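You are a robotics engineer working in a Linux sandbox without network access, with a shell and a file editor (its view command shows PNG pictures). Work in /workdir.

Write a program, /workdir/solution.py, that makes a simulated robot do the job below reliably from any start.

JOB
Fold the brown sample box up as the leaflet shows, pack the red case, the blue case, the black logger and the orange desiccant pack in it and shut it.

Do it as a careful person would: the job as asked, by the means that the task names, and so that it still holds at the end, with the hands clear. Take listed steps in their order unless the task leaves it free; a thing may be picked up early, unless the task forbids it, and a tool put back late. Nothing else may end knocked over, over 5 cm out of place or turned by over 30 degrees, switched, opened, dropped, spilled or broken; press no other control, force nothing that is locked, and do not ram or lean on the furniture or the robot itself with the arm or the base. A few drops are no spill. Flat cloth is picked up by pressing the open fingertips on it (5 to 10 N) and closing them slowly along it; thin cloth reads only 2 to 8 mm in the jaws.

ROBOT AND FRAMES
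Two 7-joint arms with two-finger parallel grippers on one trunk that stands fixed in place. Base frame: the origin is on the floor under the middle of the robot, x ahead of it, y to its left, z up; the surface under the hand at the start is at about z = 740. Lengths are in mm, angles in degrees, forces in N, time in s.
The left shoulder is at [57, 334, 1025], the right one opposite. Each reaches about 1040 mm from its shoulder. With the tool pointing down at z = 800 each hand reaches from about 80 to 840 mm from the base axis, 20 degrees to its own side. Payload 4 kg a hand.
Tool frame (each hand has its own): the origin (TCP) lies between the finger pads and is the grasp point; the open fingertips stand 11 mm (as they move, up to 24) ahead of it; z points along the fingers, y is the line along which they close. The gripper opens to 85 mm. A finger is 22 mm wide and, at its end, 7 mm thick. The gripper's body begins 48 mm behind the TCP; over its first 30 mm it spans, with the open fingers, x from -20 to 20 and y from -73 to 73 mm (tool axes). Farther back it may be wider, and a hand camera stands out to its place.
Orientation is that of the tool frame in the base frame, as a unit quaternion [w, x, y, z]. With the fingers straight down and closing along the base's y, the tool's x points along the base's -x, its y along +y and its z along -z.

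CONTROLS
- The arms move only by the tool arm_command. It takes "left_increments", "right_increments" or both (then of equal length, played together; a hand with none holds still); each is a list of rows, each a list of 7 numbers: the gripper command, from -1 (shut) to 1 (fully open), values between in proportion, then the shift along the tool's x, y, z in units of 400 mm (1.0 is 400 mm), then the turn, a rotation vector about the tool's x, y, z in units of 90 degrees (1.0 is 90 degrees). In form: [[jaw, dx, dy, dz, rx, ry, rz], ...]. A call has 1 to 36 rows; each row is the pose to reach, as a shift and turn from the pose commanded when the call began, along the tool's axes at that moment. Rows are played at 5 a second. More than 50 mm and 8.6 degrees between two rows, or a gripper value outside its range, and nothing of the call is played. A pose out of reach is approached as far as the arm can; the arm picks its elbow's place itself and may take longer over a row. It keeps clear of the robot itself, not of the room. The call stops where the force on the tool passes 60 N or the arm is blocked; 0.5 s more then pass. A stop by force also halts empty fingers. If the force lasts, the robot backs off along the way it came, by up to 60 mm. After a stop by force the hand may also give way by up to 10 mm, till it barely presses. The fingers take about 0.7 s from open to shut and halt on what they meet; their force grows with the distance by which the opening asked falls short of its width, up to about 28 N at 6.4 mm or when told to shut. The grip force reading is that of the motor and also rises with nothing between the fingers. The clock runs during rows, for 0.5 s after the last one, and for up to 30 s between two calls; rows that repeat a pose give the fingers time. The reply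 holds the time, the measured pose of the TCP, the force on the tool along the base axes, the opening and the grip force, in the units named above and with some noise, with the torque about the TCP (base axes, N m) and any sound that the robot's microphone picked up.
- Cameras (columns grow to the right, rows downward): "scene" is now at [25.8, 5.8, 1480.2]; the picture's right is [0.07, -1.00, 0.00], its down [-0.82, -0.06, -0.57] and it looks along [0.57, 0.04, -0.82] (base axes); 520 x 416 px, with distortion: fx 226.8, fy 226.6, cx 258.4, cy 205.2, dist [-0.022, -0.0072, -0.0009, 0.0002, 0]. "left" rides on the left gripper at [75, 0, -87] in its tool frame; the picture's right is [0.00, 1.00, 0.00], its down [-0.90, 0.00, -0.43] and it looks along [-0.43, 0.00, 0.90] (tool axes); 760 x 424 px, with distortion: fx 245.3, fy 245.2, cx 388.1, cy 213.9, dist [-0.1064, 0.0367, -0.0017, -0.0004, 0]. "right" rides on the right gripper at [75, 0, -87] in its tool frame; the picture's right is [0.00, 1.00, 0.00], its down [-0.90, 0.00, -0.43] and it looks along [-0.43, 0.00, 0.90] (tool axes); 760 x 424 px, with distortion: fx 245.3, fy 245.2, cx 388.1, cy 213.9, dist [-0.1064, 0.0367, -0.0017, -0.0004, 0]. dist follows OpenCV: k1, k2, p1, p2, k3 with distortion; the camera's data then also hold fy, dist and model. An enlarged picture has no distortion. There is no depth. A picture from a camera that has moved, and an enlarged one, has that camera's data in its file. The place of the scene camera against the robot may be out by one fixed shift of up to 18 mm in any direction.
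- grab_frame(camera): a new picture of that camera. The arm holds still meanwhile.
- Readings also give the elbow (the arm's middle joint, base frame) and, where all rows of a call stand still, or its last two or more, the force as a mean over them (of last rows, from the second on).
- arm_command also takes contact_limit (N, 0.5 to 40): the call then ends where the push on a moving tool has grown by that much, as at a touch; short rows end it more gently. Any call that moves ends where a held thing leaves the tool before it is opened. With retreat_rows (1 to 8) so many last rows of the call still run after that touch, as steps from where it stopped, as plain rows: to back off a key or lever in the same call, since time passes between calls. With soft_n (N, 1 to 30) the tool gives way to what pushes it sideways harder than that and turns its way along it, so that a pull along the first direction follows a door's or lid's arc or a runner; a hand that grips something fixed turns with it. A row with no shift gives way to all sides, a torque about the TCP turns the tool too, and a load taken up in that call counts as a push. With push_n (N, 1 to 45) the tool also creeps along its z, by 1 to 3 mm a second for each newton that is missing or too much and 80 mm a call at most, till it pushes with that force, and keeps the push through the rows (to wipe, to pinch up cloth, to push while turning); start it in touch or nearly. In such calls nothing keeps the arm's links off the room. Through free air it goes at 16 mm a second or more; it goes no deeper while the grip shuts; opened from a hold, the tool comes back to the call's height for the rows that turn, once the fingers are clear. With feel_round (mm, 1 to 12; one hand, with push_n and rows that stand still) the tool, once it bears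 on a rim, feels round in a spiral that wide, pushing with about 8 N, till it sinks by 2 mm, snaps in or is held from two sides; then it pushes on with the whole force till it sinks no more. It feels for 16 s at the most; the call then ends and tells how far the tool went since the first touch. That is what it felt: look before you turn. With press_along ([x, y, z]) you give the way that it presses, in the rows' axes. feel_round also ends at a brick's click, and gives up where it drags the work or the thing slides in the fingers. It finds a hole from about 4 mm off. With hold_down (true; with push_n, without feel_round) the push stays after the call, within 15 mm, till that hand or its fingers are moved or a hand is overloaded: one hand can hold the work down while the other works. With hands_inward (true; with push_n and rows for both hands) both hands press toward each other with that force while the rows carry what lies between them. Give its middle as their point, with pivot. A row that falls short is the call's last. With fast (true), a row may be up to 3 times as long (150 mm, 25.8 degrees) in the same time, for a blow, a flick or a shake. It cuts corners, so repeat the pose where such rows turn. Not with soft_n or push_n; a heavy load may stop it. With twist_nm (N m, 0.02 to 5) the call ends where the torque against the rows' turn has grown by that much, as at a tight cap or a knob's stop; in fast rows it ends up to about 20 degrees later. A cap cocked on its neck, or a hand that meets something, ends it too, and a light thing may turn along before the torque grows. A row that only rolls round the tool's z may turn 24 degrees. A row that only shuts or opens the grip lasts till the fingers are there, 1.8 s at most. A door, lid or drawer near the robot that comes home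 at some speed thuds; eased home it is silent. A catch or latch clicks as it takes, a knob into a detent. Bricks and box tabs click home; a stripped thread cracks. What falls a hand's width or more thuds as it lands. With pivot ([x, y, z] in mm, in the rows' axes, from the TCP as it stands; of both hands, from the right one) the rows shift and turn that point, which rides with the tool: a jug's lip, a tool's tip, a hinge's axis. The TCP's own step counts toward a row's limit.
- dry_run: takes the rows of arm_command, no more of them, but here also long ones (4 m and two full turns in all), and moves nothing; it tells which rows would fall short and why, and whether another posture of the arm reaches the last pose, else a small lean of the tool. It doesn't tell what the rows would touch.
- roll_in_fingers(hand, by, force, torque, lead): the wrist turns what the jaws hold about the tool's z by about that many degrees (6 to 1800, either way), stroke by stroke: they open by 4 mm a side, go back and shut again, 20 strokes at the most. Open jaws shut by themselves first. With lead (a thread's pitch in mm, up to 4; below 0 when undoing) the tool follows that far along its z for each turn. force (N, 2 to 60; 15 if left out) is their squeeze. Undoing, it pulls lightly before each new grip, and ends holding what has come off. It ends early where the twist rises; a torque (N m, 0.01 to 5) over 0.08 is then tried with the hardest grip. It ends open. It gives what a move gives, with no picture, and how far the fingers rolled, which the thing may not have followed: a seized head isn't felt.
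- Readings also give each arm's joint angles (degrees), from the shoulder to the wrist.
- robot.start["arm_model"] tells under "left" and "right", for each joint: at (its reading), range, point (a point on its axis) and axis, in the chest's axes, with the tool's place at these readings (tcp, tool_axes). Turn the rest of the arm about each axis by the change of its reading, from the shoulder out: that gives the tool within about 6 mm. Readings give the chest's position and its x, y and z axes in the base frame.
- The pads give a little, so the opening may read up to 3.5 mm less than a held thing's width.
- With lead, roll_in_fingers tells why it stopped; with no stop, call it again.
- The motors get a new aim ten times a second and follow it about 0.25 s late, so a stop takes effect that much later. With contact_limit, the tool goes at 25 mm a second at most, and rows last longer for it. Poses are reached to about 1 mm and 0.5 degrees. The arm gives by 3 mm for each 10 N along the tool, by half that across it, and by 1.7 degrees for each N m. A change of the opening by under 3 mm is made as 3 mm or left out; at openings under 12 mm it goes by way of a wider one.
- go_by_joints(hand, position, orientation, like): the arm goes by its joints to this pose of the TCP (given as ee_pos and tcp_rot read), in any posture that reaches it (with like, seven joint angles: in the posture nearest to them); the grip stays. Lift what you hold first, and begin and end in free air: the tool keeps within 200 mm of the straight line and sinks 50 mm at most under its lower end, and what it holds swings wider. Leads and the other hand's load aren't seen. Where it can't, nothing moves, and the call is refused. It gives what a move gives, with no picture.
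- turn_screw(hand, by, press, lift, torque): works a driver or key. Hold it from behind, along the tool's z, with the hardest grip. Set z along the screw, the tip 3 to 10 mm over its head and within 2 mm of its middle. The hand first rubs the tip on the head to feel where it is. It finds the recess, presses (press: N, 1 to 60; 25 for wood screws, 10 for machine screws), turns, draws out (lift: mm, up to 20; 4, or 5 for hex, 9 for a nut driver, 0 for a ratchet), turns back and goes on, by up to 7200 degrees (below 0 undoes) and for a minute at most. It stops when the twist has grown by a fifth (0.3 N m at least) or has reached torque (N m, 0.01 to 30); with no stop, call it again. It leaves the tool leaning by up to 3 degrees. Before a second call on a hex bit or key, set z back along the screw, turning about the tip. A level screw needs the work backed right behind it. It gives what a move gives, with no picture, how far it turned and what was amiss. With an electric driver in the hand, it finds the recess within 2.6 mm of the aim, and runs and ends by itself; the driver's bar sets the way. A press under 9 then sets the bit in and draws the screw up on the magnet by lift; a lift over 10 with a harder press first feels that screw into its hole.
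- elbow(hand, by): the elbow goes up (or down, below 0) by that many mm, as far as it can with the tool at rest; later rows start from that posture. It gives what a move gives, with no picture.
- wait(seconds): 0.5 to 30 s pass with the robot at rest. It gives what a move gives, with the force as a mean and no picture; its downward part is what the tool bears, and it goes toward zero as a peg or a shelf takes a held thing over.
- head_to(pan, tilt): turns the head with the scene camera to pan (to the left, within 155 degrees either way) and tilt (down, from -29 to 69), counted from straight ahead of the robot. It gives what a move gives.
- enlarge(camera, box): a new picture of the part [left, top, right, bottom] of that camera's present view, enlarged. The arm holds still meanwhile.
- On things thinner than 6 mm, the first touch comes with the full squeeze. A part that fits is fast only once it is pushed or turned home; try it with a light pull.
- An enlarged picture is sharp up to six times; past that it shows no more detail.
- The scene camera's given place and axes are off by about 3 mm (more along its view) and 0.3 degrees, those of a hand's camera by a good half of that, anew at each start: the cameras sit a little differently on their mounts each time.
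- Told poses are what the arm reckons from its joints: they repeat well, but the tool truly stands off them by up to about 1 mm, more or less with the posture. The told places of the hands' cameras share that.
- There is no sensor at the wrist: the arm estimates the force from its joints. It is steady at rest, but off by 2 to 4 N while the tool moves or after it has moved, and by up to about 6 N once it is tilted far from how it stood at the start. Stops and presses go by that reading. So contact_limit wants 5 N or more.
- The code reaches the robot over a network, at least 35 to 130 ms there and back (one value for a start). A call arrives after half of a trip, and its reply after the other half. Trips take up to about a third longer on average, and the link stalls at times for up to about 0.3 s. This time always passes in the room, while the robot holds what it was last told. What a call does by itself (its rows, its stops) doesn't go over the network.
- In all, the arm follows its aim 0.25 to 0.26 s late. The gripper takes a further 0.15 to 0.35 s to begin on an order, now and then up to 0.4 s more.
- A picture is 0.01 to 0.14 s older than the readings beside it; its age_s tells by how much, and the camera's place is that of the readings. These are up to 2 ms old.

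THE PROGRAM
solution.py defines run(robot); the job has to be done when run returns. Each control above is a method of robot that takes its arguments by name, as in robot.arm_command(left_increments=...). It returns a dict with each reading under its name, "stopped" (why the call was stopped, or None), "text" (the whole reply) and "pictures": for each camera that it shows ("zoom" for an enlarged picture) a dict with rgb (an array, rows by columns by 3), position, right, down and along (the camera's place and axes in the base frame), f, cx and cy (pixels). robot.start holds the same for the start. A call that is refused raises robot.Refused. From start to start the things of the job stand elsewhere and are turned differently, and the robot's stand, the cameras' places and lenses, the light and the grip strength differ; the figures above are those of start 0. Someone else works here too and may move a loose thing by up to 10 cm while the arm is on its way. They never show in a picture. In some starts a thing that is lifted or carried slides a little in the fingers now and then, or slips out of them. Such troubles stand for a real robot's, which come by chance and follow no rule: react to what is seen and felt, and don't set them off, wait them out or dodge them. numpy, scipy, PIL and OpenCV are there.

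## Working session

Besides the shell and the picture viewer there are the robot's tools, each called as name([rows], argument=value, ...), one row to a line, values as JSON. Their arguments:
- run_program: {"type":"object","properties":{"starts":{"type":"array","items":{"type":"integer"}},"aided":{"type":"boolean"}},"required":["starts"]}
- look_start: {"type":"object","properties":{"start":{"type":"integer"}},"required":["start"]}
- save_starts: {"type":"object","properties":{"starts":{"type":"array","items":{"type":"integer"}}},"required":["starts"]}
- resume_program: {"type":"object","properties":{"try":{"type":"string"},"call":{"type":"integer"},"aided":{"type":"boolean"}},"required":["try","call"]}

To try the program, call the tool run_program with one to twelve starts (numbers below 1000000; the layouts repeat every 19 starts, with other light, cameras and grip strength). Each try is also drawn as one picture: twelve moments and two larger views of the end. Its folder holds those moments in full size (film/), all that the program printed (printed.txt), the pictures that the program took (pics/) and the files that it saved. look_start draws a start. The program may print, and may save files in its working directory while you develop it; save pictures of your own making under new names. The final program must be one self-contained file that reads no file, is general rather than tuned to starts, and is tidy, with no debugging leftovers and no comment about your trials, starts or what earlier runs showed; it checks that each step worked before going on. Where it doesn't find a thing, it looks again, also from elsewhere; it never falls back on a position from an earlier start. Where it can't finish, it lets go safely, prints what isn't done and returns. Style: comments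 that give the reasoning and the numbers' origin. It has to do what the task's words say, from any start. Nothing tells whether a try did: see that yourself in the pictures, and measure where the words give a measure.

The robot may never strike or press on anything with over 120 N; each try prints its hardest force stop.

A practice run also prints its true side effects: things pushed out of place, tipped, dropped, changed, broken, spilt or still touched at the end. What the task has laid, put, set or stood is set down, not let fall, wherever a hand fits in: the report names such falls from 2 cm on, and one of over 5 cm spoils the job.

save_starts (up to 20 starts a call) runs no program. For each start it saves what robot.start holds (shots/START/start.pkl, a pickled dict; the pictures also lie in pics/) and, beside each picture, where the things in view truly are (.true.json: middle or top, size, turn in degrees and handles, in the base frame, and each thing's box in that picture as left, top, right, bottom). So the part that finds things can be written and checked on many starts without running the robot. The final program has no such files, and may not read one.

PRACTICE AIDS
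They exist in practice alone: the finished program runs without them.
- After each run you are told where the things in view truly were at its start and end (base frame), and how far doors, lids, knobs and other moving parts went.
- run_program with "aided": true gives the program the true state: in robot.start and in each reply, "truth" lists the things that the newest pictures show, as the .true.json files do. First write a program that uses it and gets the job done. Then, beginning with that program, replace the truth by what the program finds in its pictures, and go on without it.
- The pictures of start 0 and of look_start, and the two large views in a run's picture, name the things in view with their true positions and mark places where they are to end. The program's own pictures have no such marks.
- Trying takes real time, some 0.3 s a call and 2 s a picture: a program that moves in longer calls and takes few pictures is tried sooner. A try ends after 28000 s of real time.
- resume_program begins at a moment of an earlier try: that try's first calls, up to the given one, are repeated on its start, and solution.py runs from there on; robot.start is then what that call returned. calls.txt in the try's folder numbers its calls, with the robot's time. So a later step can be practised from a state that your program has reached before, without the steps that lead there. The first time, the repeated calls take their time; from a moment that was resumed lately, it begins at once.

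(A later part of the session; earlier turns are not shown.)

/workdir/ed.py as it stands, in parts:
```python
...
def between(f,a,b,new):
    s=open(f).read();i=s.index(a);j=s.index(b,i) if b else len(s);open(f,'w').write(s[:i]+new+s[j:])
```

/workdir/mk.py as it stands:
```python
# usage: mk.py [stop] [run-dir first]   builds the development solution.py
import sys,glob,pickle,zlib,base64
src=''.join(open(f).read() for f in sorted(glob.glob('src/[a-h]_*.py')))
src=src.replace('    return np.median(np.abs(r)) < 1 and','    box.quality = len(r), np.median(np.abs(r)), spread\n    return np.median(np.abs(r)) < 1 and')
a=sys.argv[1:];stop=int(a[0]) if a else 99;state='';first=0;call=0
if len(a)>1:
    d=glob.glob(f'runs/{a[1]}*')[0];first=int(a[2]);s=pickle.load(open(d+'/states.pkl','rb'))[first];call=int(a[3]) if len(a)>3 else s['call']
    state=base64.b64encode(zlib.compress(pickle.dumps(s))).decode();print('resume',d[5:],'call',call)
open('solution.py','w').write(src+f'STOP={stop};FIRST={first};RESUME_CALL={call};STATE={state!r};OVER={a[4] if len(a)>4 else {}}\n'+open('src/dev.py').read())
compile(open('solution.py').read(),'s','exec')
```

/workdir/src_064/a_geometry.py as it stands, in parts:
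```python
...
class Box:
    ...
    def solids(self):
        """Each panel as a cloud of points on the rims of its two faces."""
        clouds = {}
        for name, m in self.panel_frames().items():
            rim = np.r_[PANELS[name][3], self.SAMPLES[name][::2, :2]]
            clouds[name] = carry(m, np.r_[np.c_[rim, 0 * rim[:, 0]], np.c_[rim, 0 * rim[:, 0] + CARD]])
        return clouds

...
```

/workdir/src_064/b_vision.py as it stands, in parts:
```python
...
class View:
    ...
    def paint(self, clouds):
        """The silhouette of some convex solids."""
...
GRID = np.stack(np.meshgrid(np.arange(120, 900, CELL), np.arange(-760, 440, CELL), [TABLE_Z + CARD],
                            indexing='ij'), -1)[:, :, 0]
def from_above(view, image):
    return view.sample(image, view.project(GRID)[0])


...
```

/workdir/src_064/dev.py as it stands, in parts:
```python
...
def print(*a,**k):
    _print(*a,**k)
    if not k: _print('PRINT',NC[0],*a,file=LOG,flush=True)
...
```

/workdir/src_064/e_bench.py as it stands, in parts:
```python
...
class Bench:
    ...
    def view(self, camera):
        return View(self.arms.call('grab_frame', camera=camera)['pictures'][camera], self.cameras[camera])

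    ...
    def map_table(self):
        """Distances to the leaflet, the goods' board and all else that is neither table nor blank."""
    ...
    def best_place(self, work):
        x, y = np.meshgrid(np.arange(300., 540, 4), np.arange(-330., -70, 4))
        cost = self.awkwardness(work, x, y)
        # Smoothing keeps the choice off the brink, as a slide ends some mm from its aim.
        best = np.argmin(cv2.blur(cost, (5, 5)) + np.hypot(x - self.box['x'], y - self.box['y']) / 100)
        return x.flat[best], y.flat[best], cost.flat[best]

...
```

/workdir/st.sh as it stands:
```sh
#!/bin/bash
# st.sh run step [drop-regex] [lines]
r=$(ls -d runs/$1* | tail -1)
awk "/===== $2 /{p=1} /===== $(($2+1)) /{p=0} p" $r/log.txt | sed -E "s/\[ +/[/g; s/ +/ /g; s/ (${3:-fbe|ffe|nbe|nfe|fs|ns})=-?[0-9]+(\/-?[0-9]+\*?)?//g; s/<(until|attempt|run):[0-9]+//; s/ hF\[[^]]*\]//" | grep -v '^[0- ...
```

View /workdir/v/a.png

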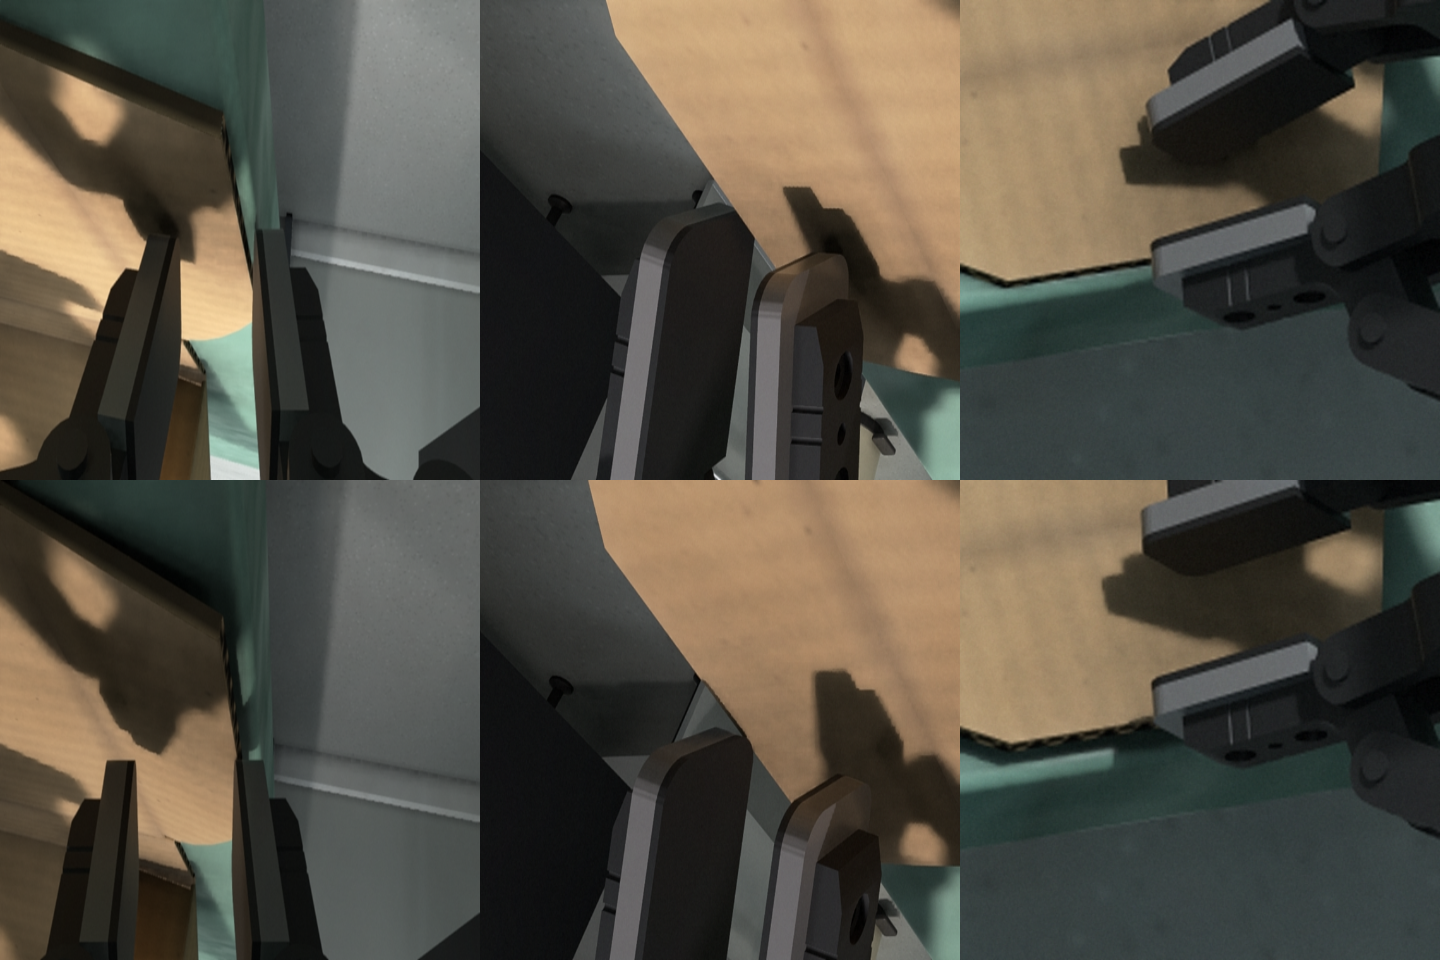

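```bash
cd /workdir; for d in runs/064_*; do echo -n "${d:9} $(grep -m1 '^edge' $d/log.txt | cut -c1-12) "; for s in 2 15; do ./st.sh ${d:5} $s x 1,100 200 | grep -E "crack:992" | sed -E 's/.*[LR]\[([^]]*)\].*/\1/' | awk '{printf "%s ",$3}'; ./st.sh ${d:5} $s x 1,200 200 | grep DONE | sed -E 's/.*at \[([0-9.]*).*/x=\1 | /' | tr -d '\n'; done; echo; done
python3 mk.py 16 064_start214 15; cat x1.py >> solution.py; echo "VARS=[dict(jaw=13,top=22),dict(jaw=11,top=22),dict(jaw=15,top=22),dict(jaw=10,slant=-20,top=22)]" >> solution.py
```

```text
start214 edge 344.0 p 3. x=478.6 | 7.6 7.6 7.1 7.2 7.4 7.5 x=480.5 | 
start215 edge 200.0 p 6.4 6.2 x=381. | 9.6 x=362.2 | 
start217 edge 292.0 p 2.9 x=431.2 | 7.2 7.3 x=424.4 | 
start218 edge 296.0 p 2.7 x=420.9 | 7.3 7.1 x=414.4 | 
start219 edge 248.0 p 6.5 x=430.4 | 9.6 x=422. | 
start220 edge 248.0 p 6.4 x=422.2 | 9.6 x=411.3 | 
start221 edge 172.0 p 6.4 x=438.1 | 10. x=425.9 | 
start223 edge 248.0 p 6.6 x=437.1 | 9.6 x=410.2 | 
start224 edge 200.0 p 6.1 x=383.8 | 9.6 x=333.5 | 
start225 edge 176.0 p 2.7 x=433.5 | 7.2 x=403.6 | 
start226 edge 200.0 p 6.5 x=408.8 | 9.9 x=390. | 
start227 edge 240.0 p 6.5 x=460.6 | 9.7 x=436.4 | 
resume 064_start214 call 358
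```

resume_program(try="064_start214", call=358, aided=true)

```text
start 214: the program crashed; ended at 691 s after 42 calls; force stops 0; side effects: none; picture: runs/068_start214/film.png
truly, at the start (base frame, mm): brown sample box middle [533.0, -80.0, 741.0], turned 157.0 degrees; red case middle [508.0, 195.0, 755.0], turned -79.0 degrees; brown sample box inside top [532.0, -81.0, 743.0], turned 157.0 degrees; blue case middle [579.0, 205.0, 755.0], turned -86.0 degrees; black logger middle [650.0, 215.0, 754.0], turned -80.0 degrees; orange desiccant pack middle [721.0, 226.0, 755.0], turned -84.0 degrees; brown sample box back wall middle [491.0, -177.0, 741.0], turned to -0.0 degrees (shut 90.0, open 0.0); brown sample box left back ear middle [598.0, -222.0, 741.0], turned to 0.0 degrees (shut 90.0, open 0.0); brown sample box lid middle [452.0, -270.0, 741.0], turned to -0.0 degrees (shut 90.0, open 0.0); brown sample box left side middle [639.0, -125.0, 741.0], turned to 0.0 degrees (shut 90.0, open 0.0); brown sample box right back ear middle [385.0, -131.0, 741.0], turned to 0.0 degrees (shut 90.0, open 0.0); brown sample box left lid wing middle [547.0, -314.0, 741.0], turned to 0.0 degrees (shut 90.0, open 0.0); brown sample box right side middle [426.0, -34.0, 741.0], turned to 0.0 degrees (shut 90.0, open 0.0); brown sample box right lid wing middle [353.0, -231.0, 741.0], turned to 0.0 degrees (shut 90.0, open 0.0); brown sample box front wall middle [574.0, 17.0, 741.0], turned to -0.0 degrees (shut 90.0, open 0.0); brown sample box left front ear middle [681.0, -26.0, 741.0], turned to -0.0 degrees (shut 90.0, open 0.0)
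truly, at the end (base frame, mm): brown sample box middle [478.0, -94.0, 741.0], turned -180.0 degrees; red case middle [508.0, 195.0, 755.0], turned -79.0 degrees; brown sample box inside top [478.0, -95.0, 743.0], turned -180.0 degrees; blue case middle [579.0, 205.0, 755.0], turned -86.0 degrees; black logger middle [650.0, 215.0, 754.0], turned -80.0 degrees; orange desiccant pack middle [721.0, 226.0, 755.0], turned -84.0 degrees; brown sample box lid flap middle [480.0, -342.0, 874.0], turned to 53.9 degrees (shut 90.0, open 0.0); brown sample box lid middle [480.0, -278.0, 812.0], turned to -0.1 degrees (shut 90.0, open 0.0); brown sample box left lid wing middle [565.0, -270.0, 829.0], turned to 95.3 degrees (shut 90.0, open 0.0); brown sample box right lid wing middle [374.0, -281.0, 814.0], turned to 1.4 degrees (shut 90.0, open 0.0); brown sample box wall top middle [478.0, -15.0, 789.0], turned to 92.8 degrees (shut 90.0, open 0.0); brown sample box back wall middle [479.0, -195.0, 755.0], turned to 34.3 degrees (shut 90.0, open 0.0); brown sample box front wall middle [478.0, -12.0, 766.0], turned to 89.4 degrees (shut 90.0, open 0.0); brown sample box inner wall middle [478.0, -19.0, 766.0], turned to 86.4 degrees (shut 90.0, open 0.0); brown sample box right front ear middle [415.0, -16.0, 766.0], turned to 89.6 degrees (shut 90.0, open 0.0); goods board middle [614.0, 210.0, 743.0], turned -82.0 degrees
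truly, parts that move: brown sample box back wall turns from 90 (shut) to 0 (open) degrees: -0 at the start, -0 to 34.3 on the way, 34.3 at the end; brown sample box left back ear turns from 90 (shut) to 0 (open) degrees: 0 at the start, 0 to 85.7 on the way, 85.6 at the end; brown sample box lid turns from 90 (shut) to 0 (open) degrees: -0 at the start, -0.4 to 0.1 on the way, -0.1 at the end; brown sample box left side turns from 90 (shut) to 0 (open) degrees: 0 at the start, 0 to 89.6 on the way, 89.6 at the end; brown sample box right back ear turns from 90 (shut) to 0 (open) degrees: 0 at the start, 0 to 84.7 on the way, 84.7 at the end; brown sample box left lid wing turns from 90 (shut) to 0 (open) degrees: 0 at the start, 0 to 95.4 on the way, 95.3 at the end; brown sample box right side turns from 90 (shut) to 0 (open) degrees: 0 at the start, 0 to 89.5 on the way, 89.5 at the end; brown sample box right lid wing turns from 90 (shut) to 0 (open) degrees: 0 at the start, -0.1 to 11.2 on the way, 1.4 at the end
Could not exp: the right hand was stopped: out of reach.
Traceback (most recent call last):
  File "solution.py", line 1731, in run
    log('=====',i,name,'call',NC[0],'t',j.arms.state.get('clock'));ok=attempt(j,name,step,*args);report(j,'DONE')
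                                                                      ~~~~~~~^^^^^^^^^^^^^^^^^^^
  File "solution.py", line 1614, in attempt
    method(*arguments)
    ~~~~~~^^^^^^^^^^^^
  File "solution.py", line 1772, in experiment
    j.brace((-1,0))
    ~~~~~~~^^^^^^^^
  File "solution.py", line 837, in brace
    hand = self.holder[0]
           ~~~~~~~~~~~^^^
TypeError: 'NoneType' object is not subscriptable
```

```bash
cd /workdir; grep -E "TRIAL" runs/068*/log.txt | sed -E "s/'//g; s/\[ +/[/g; s/ +/ /g"; grep -A9 -m1 "trial" runs/068*/log.txt | cut -c1-100
```

```text
TRIAL {slant: -42, back: 14, force: 14.5, step: 2, jaw: 13} felt 14 F0[-12.3 -2.9 7.9] -> wing 11.2 pad z 9.2 edge z 7.6 F[-8.6 -0.1 -1.8] lid 0.0
TRIAL {slant: -42, back: 14, force: 14.5, step: 2, jaw: 11} felt 15 F0[-13.1 -1.9 5.1] -> wing 0.1 pad z 10.8 edge z 0.1 F[1.6 0.6 -0.2] lid 0.1
TRIAL {slant: -42, back: 14, force: 14.5, step: 2, jaw: 15} felt 14 F0[-13. -4.2 8. ] -> wing 1.5 pad z 10.7 edge z 1.0 F[1.5 0.6 -0.5] lid 0.1
361 go:784<trial:1749 R[ 123.7 -239.9   87.4] e[-0.7 -0.3 -0.4] F[ 0.3  0.9 -0.7] w0/0 hF[ 3. -3. 25
362 go:790<trial:1749 R[-128.6 -214.3   17.5] e[-0.4  1.8 -0.4] F[ 1.1 -0.1  1.2] w13/0 hF[ 3. -3. 2
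363 settle:626<go:793 R[-127.9 -216.6   17.9] e[ 0.3 -0.5  0. ] F[1.3 1.5 1.7] w13/0 hF[ 3. -3. 26.]
364 trial:1752<experiment:1774 R[-126.9 -216.7    8.4] e[ 0.1 -0.6  4.1] F[ 0.8  0.4 12.6] w13/0 hF[
365 trial:1756<experiment:1774 R[-121.  -216.6    8.5] e[-3.7 -0.5  2. ] F[-8.  -1.8  7.3] w15/0 hF[
366 trial:1756<experiment:1774 R[-120.8 -216.6    8.5] e[-5.4 -0.5  1.5] F[-12.3  -2.9   7.9] w15/0 
367 trial:1764<experiment:1774 R[-116.9 -216.2   17.3] e[-4.5 -0.1 -2. ] F[-8.6 -0.1 -1.8] w14/0 hF[
TRIAL {'slant': -42, 'back': 14, 'force': 14.5, 'step': 2, 'jaw': 13} felt 14 F0[-12.3  -2.9   7.9] 
368 trial:1767<experiment:1774 R[-118.3 -216.2    9.2] e[-3.  -0.1  3.9] F[-7.9 -2.1 13.6] w14/0 hF[
369 trial:1769<experiment:1774 R[-127.2 -216.5   19.7] e[ 0.9 -0.3 -0.6] F[ 1.5 -0.1  0.1] w13/0 hF[
```

```bash
cd /workdir; grep -E "trial:17(52|56|64)" runs/068*/log.txt | cut -c1-95; cat src/a_geometry.py | sed -n 1,155p
```

```text
364 trial:1752<experiment:1774 R[-126.9 -216.7    8.4] e[ 0.1 -0.6  4.1] F[ 0.8  0.4 12.6] w13/
365 trial:1756<experiment:1774 R[-121.  -216.6    8.5] e[-3.7 -0.5  2. ] F[-8.  -1.8  7.3] w15/
366 trial:1756<experiment:1774 R[-120.8 -216.6    8.5] e[-5.4 -0.5  1.5] F[-12.3  -2.9   7.9] w
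367 trial:1764<experiment:1774 R[-116.9 -216.2   17.3] e[-4.5 -0.1 -2. ] F[-8.6 -0.1 -1.8] w14/
371 trial:1752<experiment:1774 R[-128.1 -215.9    8.5] e[-0.   0.   3.8] F[-2.  -1.7 12.8] w11/
372 trial:1756<experiment:1774 R[-120.3 -215.7    8.9] e[-2.   0.2  1.7] F[-5.6 -0.8  7. ] w12/
373 trial:1756<experiment:1774 R[-119.9 -215.8    8.9] e[-3.4  0.1  1.2] F[-9.  -1.7  7.3] w13/
374 trial:1756<experiment:1774 R[-119.9 -216.     8.9] e[-4.8 -0.1  0.7] F[-11.   -1.5   4.8] w
375 trial:1756<experiment:1774 R[-119.6 -216.     8.9] e[-6.  -0.1  0.7] F[-13.1  -1.9   5.1] w
378 trial:1764<experiment:1774 R[-110.9 -216.6   19.6] e[-0.4 -0.6 -0.1] F[ 1.6  0.6 -0.2] w11/
382 trial:1752<experiment:1774 R[-127.1 -216.3    8. ] e[-1.   0.   3.3] F[ 0.2 -0.4  9.6] w15/
383 trial:1756<experiment:1774 R[-121.  -216.3    8.3] e[-4.7  0.   1.9] F[-7.3 -1.6  6.9] w16/
384 trial:1756<experiment:1774 R[-120.3 -216.5    8. ] e[-6.9 -0.2  1.2] F[-13.   -4.2   8. ] w
385 trial:1764<experiment:1774 R[-111.2 -216.8   18.8] e[-1.  -0.4  0.2] F[ 1.5  0.6 -0.5] w15/
"""Fold the brown sample box, pack the four goods in it and shut it.

Lengths are in mm, angles in degrees, forces in N.  The box frame has its origin
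on the table under the middle of the base; v points to the front wall (the
robot's left) and u away from the robot.
"""
from collections import namedtuple

import cv2
import numpy as np
from scipy.spatial.transform import Rotation

TABLE_Z = 740.0
HANDS = ('left', 'right')
SIDE = {'left': 1, 'right': -1}          # which way along v each hand's shoulder lies
OTHER = {'left': 'right', 'right': 'left'}
inv = np.linalg.inv
norm = np.linalg.norm


class Failed(Exception):
    """A step did not work and cannot be made good."""


def sin(deg):
    return np.sin(np.radians(deg))


def cos(deg):
    return np.cos(np.radians(deg))


def wrap(deg, period=360):
    return (deg + period / 2) % period - period / 2


def turn(axis, deg):
    axis = np.asarray(axis, float)
    return cv2.Rodrigues(axis * (np.radians(deg) / norm(axis)))[0]


def frame(point=(0, 0, 0), axes=np.eye(3)):
    m = np.eye(4)
    m[:3, :3], m[:3, 3] = axes, point
    return m


def flat_frame(x, y, yaw, z=TABLE_Z):
    return frame((x, y, z), turn((0, 0, 1), yaw))


def carry(m, points):
    return np.asarray(points, float) @ m[:3, :3].T + m[:3, 3]


def rect(u0, u1, v0, v1):
    return [(u0, v0), (u1, v0), (u1, v1), (u0, v1)]


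# ---------------------------------------------------------------- the blank
# Measured from rectified close-ups of the flat blank.  Each panel is
# (parent, a point on its crease, the way it lies from the crease, outline).
CARD = 3.0
PANELS = {
    'base': (None, None, None, rect(-91.5, 91.5, -81.5, 81.5)),
    'front wall': ('base', (0, 81.5), (0, 1), rect(-93, 93, 81.5, 129.5)),
    'wall top': ('front wall', (0, 129.5), (0, 1), rect(-89, 89, 129.5, 136.5)),
    'inner wall': ('wall top', (0, 136.5), (0, 1),
                   [(-89, 136.5), (89, 136.5), (86, 183.3), (-86, 183.3)]),
    'back wall': ('base', (0, -81.5), (0, -1), rect(-91.5, 91.5, -130, -81.5)),
    'lid': ('back wall', (0, -130), (0, -1), rect(-87.5, 87.5, -282.5, -130)),
    'flap': ('lid', (0, -282.5), (0, -1), [(-82, -282.5), (82, -282.5), (70, -322), (-70, -322)]),
}
END = {-1: 'near', 1: 'far'}
for _s, _end in END.items():
    PANELS[f'{_end} side'] = ('base', (91.5 * _s, 0), (_s, 0), rect(91.5 * _s, 140 * _s, -78.3, 78.3))
    for _e, _name, _tip in ((1, 'front', 138.5), (-1, 'back', 133.5)):
        PANELS[f'{_end} {_name} ear'] = (
            f'{_end} side', (0, 78.3 * _e), (0, _e),
            [(u * _s, v * _e) for u, v in
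             ((94.5, 78.3), (138, 78.3), (138, _tip - 19), (128, _tip), (94.5, _tip))])
    PANELS[f'{_end} wing'] = (
        'lid', (87.5 * _s, 0), (_s, 0),
        [(u * _s, v) for u, v in ((87.5, -276), (126.5, -261), (126.5, -180.5), (118, -163.7),
                                  (109, -149.4), (102, -142), (95.7, -138.6), (87.5, -136.5))])


def outline_samples(outline, step=7.0):
    """Points along an outline, each with the edge's direction and its outward normal."""
    corners = np.array(outline, float)
    rows = []
    for a, b in zip(corners, np.roll(corners, -1, 0)):
        length = norm(b - a)
        along = (b - a) / length
        out = np.array([along[1], -along[0]])
        out *= np.sign(out @ (a - corners.mean(0)))
        n = max(1, round(length / step))
        rows += [np.r_[a + (b - a) * (i + .5) / n, along, out] for i in range(n)]
    return np.array(rows)


class Box:
    """Where the box stands and how far each crease is folded."""

    SAMPLES = {name: outline_samples(p[3]) for name, p in PANELS.items()}
    # The inner wall's two tabs (u 33 to 68) stand 3 mm proud of the modelled edge.
    _s = SAMPLES['inner wall']
    SAMPLES['inner wall'] = _s[(_s[:, 1] < 183) | (np.abs(np.abs(_s[:, 0]) - 50) > 21)]

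    def __init__(self):
        self.values = dict.fromkeys(['x', 'y', 'yaw', *list(PANELS)[1:]], 0.0)
        self.lid_down = False      # lid pressed on the table: the tray tips up instead

    def __getitem__(self, key):
        return self.values[key]

    def __setitem__(self, key, value):
        self.values[key] = float(value)

    def frame(self):
        return flat_frame(self['x'], self['y'], self['yaw'])

    def panel_frames(self):
        """For each panel, the map from the flat blank's coordinates to the base frame."""
        frames = {'base': np.eye(4)}
        for name, (parent, crease, out, _) in PANELS.items():
            if parent:
                axes = turn((out[1], -out[0], 0), self[name])
                pivot = np.array([*crease, CARD / 2])
                frames[name] = frames[parent] @ frame(pivot - axes @ pivot, axes)
        root = self.frame() @ (inv(frames['back wall']) if self.lid_down else np.eye(4))
        return {name: root @ m for name, m in frames.items()}

    def solids(self):
        """Each panel as a cloud of points on the rims of its two faces."""
        clouds = {}
        for name, m in self.panel_frames().items():
            rim = np.r_[PANELS[name][3], self.SAMPLES[name][::2, :2]]
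            clouds[name] = carry(m, np.r_[np.c_[rim, 0 * rim[:, 0]], np.c_[rim, 0 * rim[:, 0] + CARD]])
        return clouds

    def edges(self):
        """Rim points on the lower face, the step to the upper face, and the rim's two directions."""
        parts = []
        for name, m in self.panel_frames().items():
            s = self.SAMPLES[name]
            parts.append([s[:, :2] @ m[:3, :2].T + m[:3, 3], np.tile(m[:3, 2] * CARD, (len(s), 1)),
                          s[:, 2:4] @ m[:3, :2].T, s[:, 4:6] @ m[:3, :2].T])
        return np.concatenate(parts, axis=1)


def hangs_on(name, crease):
    return name is not None and (name == crease or hangs_on(PANELS[name][0], crease))
```

```bash
cd /workdir; python3 mk.py 16 064_start218 15; cat x1.py >> solution.py; echo "VARS=[dict(top=24),dict(top=24,jaw=16),dict(top=24,jaw=30),dict(top=24,force=10),dict(top=24,step=4)]" >> solution.py
```

```text
resume 064_start218 call 322
```

resume_program(try="064_start218", call=322, aided=true)

```text
start 218: the program ran to its end; ended at 839 s after 169 calls; force stops 0; side effects: box lid is still touched; picture: runs/069_start218/film.png
truly, at the start (base frame, mm): brown sample box middle [458.0, -215.0, 741.0], turned 169.0 degrees; red case middle [601.0, 157.0, 755.0], turned -106.0 degrees; brown sample box inside top [458.0, -217.0, 743.0], turned 169.0 degrees; blue case middle [669.0, 133.0, 755.0], turned -113.0 degrees; black logger middle [737.0, 109.0, 754.0], turned -107.0 degrees; orange desiccant pack middle [805.0, 85.0, 755.0], turned -111.0 degrees; brown sample box left side middle [572.0, -237.0, 741.0], turned to 0.0 degrees (shut 90.0, open 0.0); brown sample box back wall middle [439.0, -319.0, 741.0], turned to -0.0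 degrees (shut 90.0, open 0.0); brown sample box left back ear middle [552.0, -340.0, 741.0], turned to 0.0 degrees (shut 90.0, open 0.0); brown sample box front wall middle [478.0, -111.0, 741.0], turned to -0.0 degrees (shut 90.0, open 0.0); brown sample box left front ear middle [592.0, -131.0, 741.0], turned to -0.0 degrees (shut 90.0, open 0.0); brown sample box right side middle [345.0, -194.0, 741.0], turned to 0.0 degrees (shut 90.0, open 0.0); brown sample box wall top middle [483.0, -84.0, 741.0], turned to -0.0 degrees (shut 90.0, open 0.0); brown sample box right back ear middle [325.0, -297.0, 741.0], turned to 0.0 degrees (shut 90.0, open 0.0); brown sample box inner wall middle [488.0, -58.0, 741.0], turned to 0.0 degrees (shut 90.0, open 0.0); brown sample box lid middle [420.0, -418.0, 741.0], turned to 0.0 degrees (shut 90.0, open 0.0)
truly, at the end (base frame, mm): brown sample box middle [421.0, -159.0, 784.0], turned -178.0 degrees; red case middle [601.0, 157.0, 755.0], turned -106.0 degrees; brown sample box inside top [421.0, -161.0, 785.0], turned -178.0 degrees; blue case middle [669.0, 133.0, 755.0], turned -113.0 degrees; black logger middle [737.0, 109.0, 754.0], turned -107.0 degrees; orange desiccant pack middle [805.0, 85.0, 755.0], turned -111.0 degrees; brown sample box lid middle [427.0, -353.0, 741.0], turned to 0.1 degrees (shut 90.0, open 0.0); brown sample box right lid wing middle [322.0, -359.0, 743.0], turned to 4.1 degrees (shut 90.0, open 0.0); brown sample box lid flap middle [430.0, -441.0, 757.0], turned to 51.3 degrees (shut 90.0, open 0.0); brown sample box left lid wing middle [513.0, -353.0, 760.0], turned to 93.4 degrees (shut 90.0, open 0.0); brown sample box back wall middle [424.0, -252.0, 741.0], turned to 31.7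 degrees (shut 90.0, open 0.0); brown sample box right back ear middle [359.0, -242.0, 762.0], turned to 84.2 degrees (shut 90.0, open 0.0); brown sample box left back ear middle [488.0, -238.0, 763.0], turned to 84.7 degrees (shut 90.0, open 0.0); brown sample box right side middle [330.0, -174.0, 805.0], turned to 89.5 degrees (shut 90.0, open 0.0); brown sample box left side middle [513.0, -168.0, 805.0], turned to 89.5 degrees (shut 90.0, open 0.0); brown sample box wall top middle [420.0, -117.0, 867.0], turned to 92.4 degrees (shut 90.0, open 0.0)
truly, parts that move: brown sample box left side turns from 90 (shut) to 0 (open) degrees: 0 at the start, 0 to 146.6 on the way, 89.5 at the end; brown sample box back wall turns from 90 (shut) to 0 (open) degrees: -0 at the start, -1.7 to 81.1 on the way, 31.7 at the end; brown sample box left back ear turns from 90 (shut) to 0 (open) degrees: 0 at the start, -27.9 to 144.7 on the way, 84.7 at the end; brown sample box front wall turns from 90 (shut) to 0 (open) degrees: -0 at the start, -0.2 to 90.6 on the way, 89.4 at the end; brown sample box left front ear turns from 90 (shut) to 0 (open) degrees: -0 at the start, -27.9 to 148.6 on the way, 89.6 at the end; brown sample box right side turns from 90 (shut) to 0 (open) degrees: 0 at the start, 0 to 155.7 on the way, 89.5 at the end; brown sample box wall top turns from 90 (shut) to 0 (open) degrees: -0 at the start, -3.3 to 95 on the way, 92.4 at the end; brown sample box right back ear turns from 90 (shut) to 0 (open) degrees: 0 at the start, -62.1 to 142.7 on the way, 84.2 at the end
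finished 491
```

```bash
cd /workdir; grep -E "TRIAL" runs/069*/log.txt | sed -E "s/'//g; s/\[ +/[/g; s/ +/ /g"; grep -E "   !" runs/069*/log.txt | head -3;  ./st.sh 064_start218 15 x 1,40 260 | grep '!'
```

```text
TRIAL {slant: -42, back: 14, force: 14.5, step: 2, jaw: 22} felt 16 F0[-15.4 0.1 3. ] -> wing 12.2 pad z 11.2 edge z 8.2 F[-12.9 -0.4 -2.6] lid 0.1
TRIAL {slant: -42, back: 14, force: 14.5, step: 2, jaw: 16} felt 15 F0[-13.2 -0.2 9.2] -> wing 0.1 pad z 11.9 edge z 0.1 F[0. 0.5 -2. ] lid 0.1
TRIAL {slant: -42, back: 14, force: 14.5, step: 2, jaw: 30} felt 15 F0[-16. 0.4 2.1] -> wing 14.9 pad z 11.2 edge z 10.0 F[-15.1 -0.4 -3.1] lid 0.1
TRIAL {slant: -42, back: 14, force: 10, step: 2, jaw: 22} felt 10 F0[-9. 0.1 1.7] -> wing 12.2 pad z 11.9 edge z 8.2 F[-6.9 -0.1 -3.5] lid 0.1
TRIAL {slant: -42, back: 14, force: 14.5, step: 4, jaw: 22} felt 16 F0[-14.3 -0.9 3. ] -> wing 0.1 pad z 12.6 edge z 0.1 F[1.2 1.1 -1.6] lid 0.1
TRIAL {slant: -42, back: 14, force: 14.5, step: 2, jaw: 22} felt 13 F0[-12.6 1.2 3.3] -> wing 13.7 pad z 11.2 edge z 9.2 F[-9.8 1.1 -3. ] lid 0.1
TRIAL {slant: -42, back: 14, force: 14.5, step: 2, jaw: 16} felt 15 F0[-12.9 0.5 4.1] -> wing 0.7 pad z 12.2 edge z 0.5 F[0. 2.3 -0.8] lid 0.1
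TRIAL {slant: -42, back: 14, force: 14.5, step: 2, jaw: 30} felt 17 F0[-18.3 -1.7 -1.1] -> wing 18.2 pad z 11.5 edge z 12.2 F[-18.1 -2.2 -1.8] lid 0.1
TRIAL {slant: -42, back: 14, force: 10, step: 2, jaw: 22} felt 11 F0[-10.4 1. 2.8] -> wing 15.7 pad z 11.3 edge z 10.6 F[-10.9 -0. -3. ] lid 0.1
TRIAL {slant: -42, back: 14, force: 14.5, step: 4, jaw: 22} felt 15 F0[-13.8 -0.1 1.7] -> wing 14.7 pad z 11.5 edge z 9.9 F[-13.1 -0.7 -1.6] lid 0.1
TRIAL {slant: -42, back: 14, force: 14.5, step: 2, jaw: 22} felt 14 F0[-12.9 -0. 2.3] -> wing 17.7 pad z 11.3 edge z 11.9 F[-13. -0. -2.4] lid 0.1
TRIAL {slant: -42, back: 14, force: 14.5, step: 2, jaw: 16} felt 15 F0[-14.2 -0.4 2.7] -> wing 16.5 pad z 12.2 edge z 11.1 F[-12.9 0.9 -3. ] lid 0.1
TRIAL {slant: -42, back: 14, force: 14.5, step: 2, jaw: 30} felt 14 F0[-15.8 -2.2 0.2] -> wing 19.5 pad z 11.9 edge z 13.0 F[-16.5 0.4 -1.3] lid 0.1
TRIAL {slant: -42, back: 14, force: 10, step: 2, jaw: 22} felt 11 F0[-10.8 0.2 1.5] -> wing 18.2 pad z 11.9 edge z 12.2 F[-10.1 1.4 -3.6] lid 0.1
TRIAL {slant: -42, back: 14, force: 14.5, step: 4, jaw: 22} felt 9 F0[-7.2 0.7 2.2] -> wing 18.3 pad z 11.8 edge z 12.2 F[-7.2 1.8 -3.9] lid 0.1
   ! 332 ['stopped in row 4 (right hand): the held thing left the tool; the commanded pose is now the measured one']
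   ! 340 ['stopped in row 2 (right hand): the held thing left the tool; the commanded pose is now the measured one']
   ! 350 ['stopped in row 3 (right hand): the held thing left the tool; the commanded pose is now the measured one']
 ! 334 ['stopped in row 4 (right hand): the held thing left the tool; the commanded pose is now the measured one']
 ! 347 ['stopped in row 4 (right hand): the held thing left the tool; the commanded pose is now the measured one']
```

```bash
cd /workdir; cat src/b_vision.py | sed -n 1,110p; ls runs/064_start225/pics | head -5; python3 - <<'EOF'
import cv2,glob,numpy as np
r=[]
for s in (225,221):
    f=sorted(glob.glob(f'runs/064_start{s}/pics/*scene.png'))[1];print(f)
    im=cv2.imread(f);ro=cv2.imread(f'runs/064_start{s}/room.png');ro=cv2.resize(ro[::-1,::-1],None,fx=416/ro.shape[0],fy=416/ro.shape[0],interpolation=0)
    r.append(np.hstack([im,ro]))
cv2.imwrite('v/a.png',np.vstack(r))
EOF
```

```text
# ---------------------------------------------------------------- pictures
class Camera:
    """What has been learnt about one camera: its mounting error and its colour cast."""

    def __init__(self, shift_sd, turn_sd):
        self.values = dict.fromkeys(range(6), 0.0)     # shift and turn, in its own axes
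        self.sd = [shift_sd] * 3 + [turn_sd] * 3
        self.green = None

    def fix(self):
        v = np.array(list(self.values.values()))
        return frame(v[:3], cv2.Rodrigues(np.radians(v[3:]))[0])


class View:
    """One picture, free of distortion, with its pixels sorted into card, table and the rest."""

    def __init__(self, picture, camera):
        self.camera = camera
        self.focal = np.array([picture['f'], picture.get('fy') or picture['f']], float)
        self.centre = np.array([picture['cx'], picture['cy']], float)
        self.told = frame(picture['position'],
                          np.transpose([picture['right'], picture['down'], picture['along']]))
        rgb = np.asarray(picture['rgb'], np.float32)
        if picture.get('dist') is not None:
            k = np.eye(3)
            k[0, 0], k[1, 1], k[:2, 2] = *self.focal, self.centre
            rgb = cv2.undistort(rgb, k, np.array(picture['dist'], float))
        self.rgb = cv2.GaussianBlur(rgb, (0, 0), .7)
        self.shape = rgb.shape[:2]
        # Log ratios of the channels hardly change with shade; the offset calms dark pixels.
        r, g, b = np.moveaxis(np.log(self.rgb + 6), 2, 0)
        red, yellow = r - g, g - b
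        if camera.green is None:
            table = (yellow - red > .18) & (red < -.06) & (g > 4)
            camera.green = np.median(red[table]), np.median(yellow[table])
        # Relative to the table, grey lies at (0.17, -0.10) and the card at (0.36, 0.18).
        self.red, self.yellow = red - camera.green[0], yellow - camera.green[1]
        self.warmth = self.red + self.yellow
        self.light = np.minimum(np.minimum(r, g), b)        # high only where a thing is pale
        usable = np.maximum(r, g) > 3.65         # darker than this are only the grippers
        if self.told[2, 3] < TABLE_Z + 600:
            # A hand camera's own fingers fill a wedge at the bottom and mirror what lies below.
            y, x = ((np.indices(self.shape).T - self.centre[::-1]) / self.focal[::-1]).T
            usable &= (y < .05) | (np.abs(x) > .2 + 1.5 * y)
        self.card = usable & (self.warmth > .28) & (self.red > .19) & (self.red < .8) & (self.yellow < .7)
        self.table = usable & (self.yellow - self.red > -.12) & (self.red < .1) & (self.warmth < .2)
        self.score = self.card.astype(np.float32) - self.table

    def pose(self):
        return self.told @ self.camera.fix()

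    def project(self, points):
        """Pixel positions and depths."""
        p = carry(inv(self.pose()), points)
        return p[..., :2] / np.maximum(p[..., 2:], 1) * self.focal + self.centre, p[..., 2]

    def sample(self, image, pixels):
        pixels = np.float32(pixels)
        return cv2.remap(np.float32(image), pixels[..., 0], pixels[..., 1], cv2.INTER_LINEAR)

    def paint(self, clouds):
        """The silhouette of some convex solids."""
        mask = np.zeros(self.shape, np.uint8)
        for cloud in clouds:
            pixels, depth = self.project(cloud)
            pixels = pixels[depth > 15]
            if len(pixels) > 2:
                cv2.fillConvexPoly(mask, cv2.convexHull(np.int32(np.round(pixels * 8))), 1, shift=3)
        return mask


# The patch of table that is mapped from above: rows run along x, columns along y.
CELL = 4.0
GRID = np.stack(np.meshgrid(np.arange(120, 900, CELL), np.arange(-760, 440, CELL), [TABLE_Z + CARD],
                            indexing='ij'), -1)[:, :, 0]


def from_above(view, image):
    return view.sample(image, view.project(GRID)[0])


def match_outline(view, box, reach):
    """Where the box's outline truly runs: steps from card to table within `reach` mm of the model."""
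    low, up, along, out = box.edges()
    pixels, depth = view.project(low)
    way = view.project(low + along)[0] - pixels
    normal = way[:, ::-1] * [1, -1] / (norm(way, axis=1, keepdims=True) + 1e-9)
    normal *= np.sign(np.sum(normal * (view.project(low + out)[0] - pixels), 1))[:, None]
    # Of the card's two faces, the one that shows farther out makes the outline.
    upper = np.sum(normal * (view.project(low + up)[0] - pixels), 1) > 0
    pixels = view.project(low + up * upper[:, None])[0]
    beyond = view.sample(view.paint(box.solids().values()),
                         pixels[:, None] + normal[:, None] * np.array([2, 4, 7])[:, None])
    keep = np.flatnonzero((depth > 30) & (beyond.max(1) < .3) & (pixels > 0).all(1)
                          & (pixels < view.shape[::-1]).all(1))
    if not len(keep):
        return None
    mm = depth[keep] / view.focal[0]                      # size of a pixel at each point
    steps = np.arange(-34, 35)
    line = pixels[keep, None] + normal[keep, None] * steps[:, None]
    card, table, warmth = (view.sample(i, line) for i in (view.card, view.table, view.warmth))
    # Card 2 to 4 pixels inside and table 3 to 5 outside leaves room for blur and contact shadow.
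    k = np.arange(5, len(steps) - 6)
    inside, outside = (sum(a[:, k + i] for i in r) / 3 for a, r in
                       ((card, (-4, -3, -2)), (table, (3, 4, 5))))
    half = sum(warmth[:, k + i] for i in (-3, -2, 3, 4)) / 4
    a, b = warmth[:, k] - half, warmth[:, k + 1] - half
    offset = steps[k] + a / np.maximum(a - b, 1e-6)
    good = ((inside > .8) & (outside > .8) & (a >= 0) & (b < 0)
000_left.json
000_left.png
000_right.json
000_right.png
000_scene.json
runs/064_start225/pics/006_scene.png
runs/064_start221/pics/006_scene.png
```

View /workdir/v/a.png

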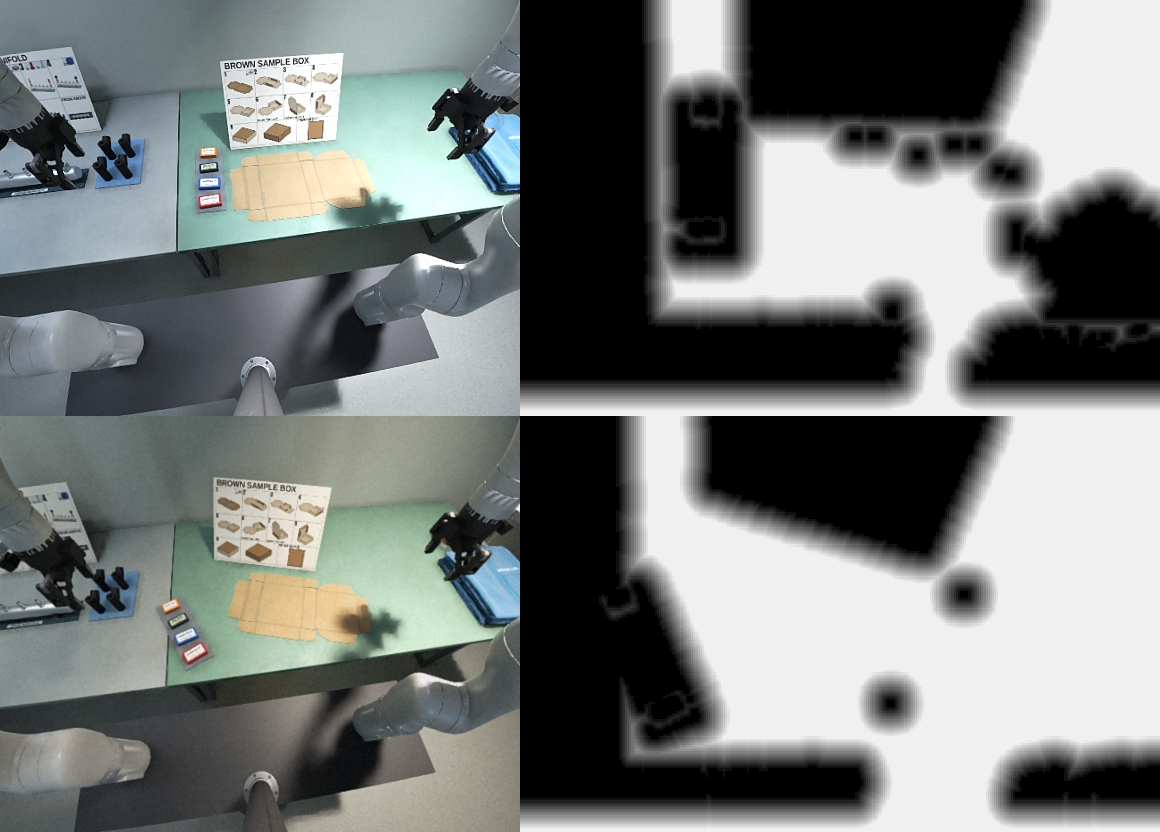

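```bash
cd /workdir; cat ed.py; cat > mapt.py <<'EOF'
import glob,pickle,json,sys,cv2,numpy as np
def load(d):
    g={};exec(''.join(open(f).read() for f in sorted(glob.glob(d+'/[a-h]_*.py'))),g);return g
old,new=load('src_064'),load('src');tiles=[]
for d in sorted(glob.glob('runs/057_*')+glob.glob('runs/064_*')):
    s=pickle.load(open(d+'/states.pkl','rb'))[1];f=sorted(glob.glob(d+'/pics/*scene.png'))[1]
    pic=json.load(open(f[:-4]+'.json'));pic['rgb']=cv2.imread(f)[...,::-1];o=d[5:]
    for g in (old,new):
        b=g['Bench'].__new__(g['Bench']);b.box=g['Box']();b.box.values.update(s['box']);c=g['Camera'](12,.3);c.values.update(s['cams']['scene'][0]);c.green=s['cams']['scene'][1]
        b.overview=g['View'](pic,c);b.map_table()
        o+=f' | {b.table_edge:.0f} '+' '.join('(%.0f %.0f %.1f)'%b.best_place(g[w]) for w in('FIRST_WORK','TRAY_WORK','LID_WORK'))
    print(o);tiles.append(np.uint8(b.room.clip(0,30)*8)[::-1,::-1])
cv2.imwrite('v/a.png',np.vstack([np.hstack(tiles[i:i+4]) for i in range(0,24,4)]))
EOF
python3 - <<'EOF'
from ed import *
between('e_bench.py','''        view = self.overview
        table = from_above''','''        free = cv2.morphologyEx''','''        view = self.overview
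        table, card = (from_above(view, kind) > .5 for kind in (view.table, view.card))
        blank = cv2.dilate(from_above(view, view.paint(self.box.solids().values())), np.ones((3, 3))) > 0
        # The edge is the sharpest rise in the share of green; the floor below it may look green in parts.
        ahead = (GRID[..., 1] > -420) & (GRID[..., 1] < 20) & ~blank
        share = (table & ahead).sum(1) / (ahead.sum(1) + 1)
        edge = 4 + int(np.argmax(np.convolve(share[:90], [1] * 4 + [-1] * 4, 'valid')))
        self.table_edge = GRID[edge, 0, 0]
        free = np.uint8(table | card | blank)
        free[:edge + 3] = 1
''')
EOF
sed -n '/def map_table/,/def room_at/p' src/e_bench.py; python3 mapt.py
```

```text
import os
os.chdir('/workdir/src')
def sub(f,a,b,n=1):
    s=open(f).read();assert a in s,(f,a);open(f,'w').write(s.replace(a,b) if n==0 else s.replace(a,b,n))
def between(f,a,b,new):
    s=open(f).read();i=s.index(a);j=s.index(b,i) if b else len(s);open(f,'w').write(s[:i]+new+s[j:])
    def map_table(self):
        """Distances to the leaflet, the goods' board and all else that is neither table nor blank."""
        view = self.overview
        table, card = (from_above(view, kind) > .5 for kind in (view.table, view.card))
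        blank = cv2.dilate(from_above(view, view.paint(self.box.solids().values())), np.ones((3, 3))) > 0
        # The edge is the sharpest rise in the share of green; the floor below it may look green in parts.
        ahead = (GRID[..., 1] > -420) & (GRID[..., 1] < 20) & ~blank
        share = (table & ahead).sum(1) / (ahead.sum(1) + 1)
        edge = 4 + int(np.argmax(np.convolve(share[:90], [1] * 4 + [-1] * 4, 'valid')))
        self.table_edge = GRID[edge, 0, 0]
        free = np.uint8(table | card | blank)
        free[:edge + 3] = 1
        free = cv2.morphologyEx(free, cv2.MORPH_CLOSE, np.ones((3, 3)))
        parts = cv2.connectedComponents(free, connectivity=4)[1]
        self.room = cv2.distanceTransform(np.uint8(parts == parts[0, 0]), cv2.DIST_L2, 5) * CELL

    def room_at(self, x, y):
057_start190 | 296 (468 -74 0.0) (432 -162 0.0) (428 -130 0.0) | 292 (468 -74 0.0) (432 -162 0.0) (428 -130 0.0)
057_start191 | 296 (440 -150 0.0) (440 -150 0.0) (448 -118 0.0) | 292 (440 -150 0.0) (440 -150 0.0) (452 -114 0.0)
057_start192 | 248 (440 -150 0.0) (436 -158 0.0) (448 -118 0.0) | 244 (440 -150 0.0) (436 -158 0.0) (448 -118 0.0)
057_start193 | 248 (440 -150 0.0) (432 -162 0.0) (424 -134 0.0) | 244 (440 -150 0.0) (432 -162 0.0) (424 -134 0.0)
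057_start194 | 296 (436 -158 0.0) (436 -158 0.0) (448 -118 0.0) | 292 (436 -158 0.0) (436 -158 0.0) (448 -118 0.0)
057_start196 | 176 (404 -194 0.4) (356 -258 39.5) (368 -166 1.1) | 196 (400 -202 0.2) (356 -254 39.5) (368 -166 1.1)
057_start197 | 292 (452 -126 0.0) (452 -126 0.0) (472 -98 0.0) | 292 (452 -126 0.0) (452 -126 0.0) (472 -98 0.0)
057_start198 | 184 (428 -174 0.0) (428 -174 0.0) (452 -114 0.0) | 288 (428 -174 0.0) (428 -174 0.0) (452 -114 0.0)
057_start203 | 244 (408 -206 0.1) (408 -206 0.1) (424 -134 0.0) | 240 (408 -206 0.1) (408 -206 0.1) (424 -134 0.0)
057_start205 | 176 (388 -182 11.1) (348 -250 39.9) (344 -166 2.4) | 196 (380 -202 4.0) (368 -186 15.3) (344 -166 2.4)
057_start206 | 176 (428 -174 0.0) (412 -198 0.0) (468 -102 0.0) | 288 (428 -174 0.0) (412 -198 0.0) (468 -102 0.0)
057_start208 | 244 (456 -114 0.0) (444 -142 0.0) (464 -106 0.0) | 240 (456 -114 0.0) (444 -142 0.0) (464 -106 0.0)
064_start214 | 344 (468 -74 0.0) (464 -90 0.0) (500 -74 0.0) | 340 (468 -74 0.0) (464 -90 0.0) (500 -74 0.0)
064_start215 | 200 (392 -226 0.3) (356 -254 1.6) (368 -162 1.1) | 196 (392 -226 0.3) (356 -254 1.6) (368 -166 1.1)
064_start217 | 292 (428 -174 0.0) (428 -174 0.0) (452 -114 0.0) | 288 (428 -174 0.0) (428 -174 0.0) (452 -114 0.0)
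064_start218 | 296 (416 -194 0.0) (416 -194 0.0) (424 -134 0.0) | 292 (416 -194 0.0) (416 -194 0.0) (424 -134 0.0)
064_start219 | 248 (424 -178 0.0) (424 -178 0.0) (424 -134 0.0) | 240 (424 -178 0.0) (424 -178 0.0) (424 -134 0.0)
064_start220 | 248 (416 -190 0.0) (404 -214 0.1) (412 -142 0.0) | 244 (416 -190 0.0) (404 -210 0.1) (412 -142 0.0)
064_start221 | 172 (432 -166 0.0) (432 -166 0.0) (452 -114 0.0) | 240 (440 -150 0.0) (440 -150 0.0) (452 -114 0.0)
064_start223 | 248 (432 -166 0.0) (416 -190 0.0) (436 -126 0.0) | 244 (432 -166 0.0) (416 -190 0.0) (436 -126 0.0)
064_start224 | 200 (380 -234 0.6) (344 -254 2.3) (336 -174 2.8) | 196 (380 -234 0.6) (344 -254 2.3) (336 -174 2.8)
064_start225 | 176 (428 -174 0.0) (412 -198 0.0) (472 -98 0.0) | 288 (428 -174 0.0) (412 -198 0.0) (468 -102 0.0)
064_start226 | 200 (408 -202 0.1) (376 -250 0.8) (392 -154 0.3) | 196 (408 -202 0.1) (376 -250 0.8) (392 -154 0.3)
064_start227 | 240 (456 -114 0.0) (444 -142 0.0) (464 -106 0.0) | 240 (456 -114 0.0) (444 -142 0.0) (464 -106 0.0)
```

```bash
cd /workdir; python3 - <<'EOF'
import cv2,glob,numpy as np
a=cv2.imread('v/a.png');h,w=a.shape[0]//6,a.shape[1]//4
t=lambda i:cv2.resize(a[i//4*h:(i//4+1)*h,i%4*w:(i%4+1)*w],None,fx=2,fy=2,interpolation=0)[:390]
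r=[]
for s,i,j in ((196,5,13),(205,9,20)):
    f=sorted(glob.glob(f'runs/057_start{s}/pics/*scene.png'))[1];r.append(np.hstack([cv2.imread(f)[:390],t(i),t(j)]))
cv2.imwrite('v/b.png',np.vstack(r))
EOF
```

```text
(no output)
```

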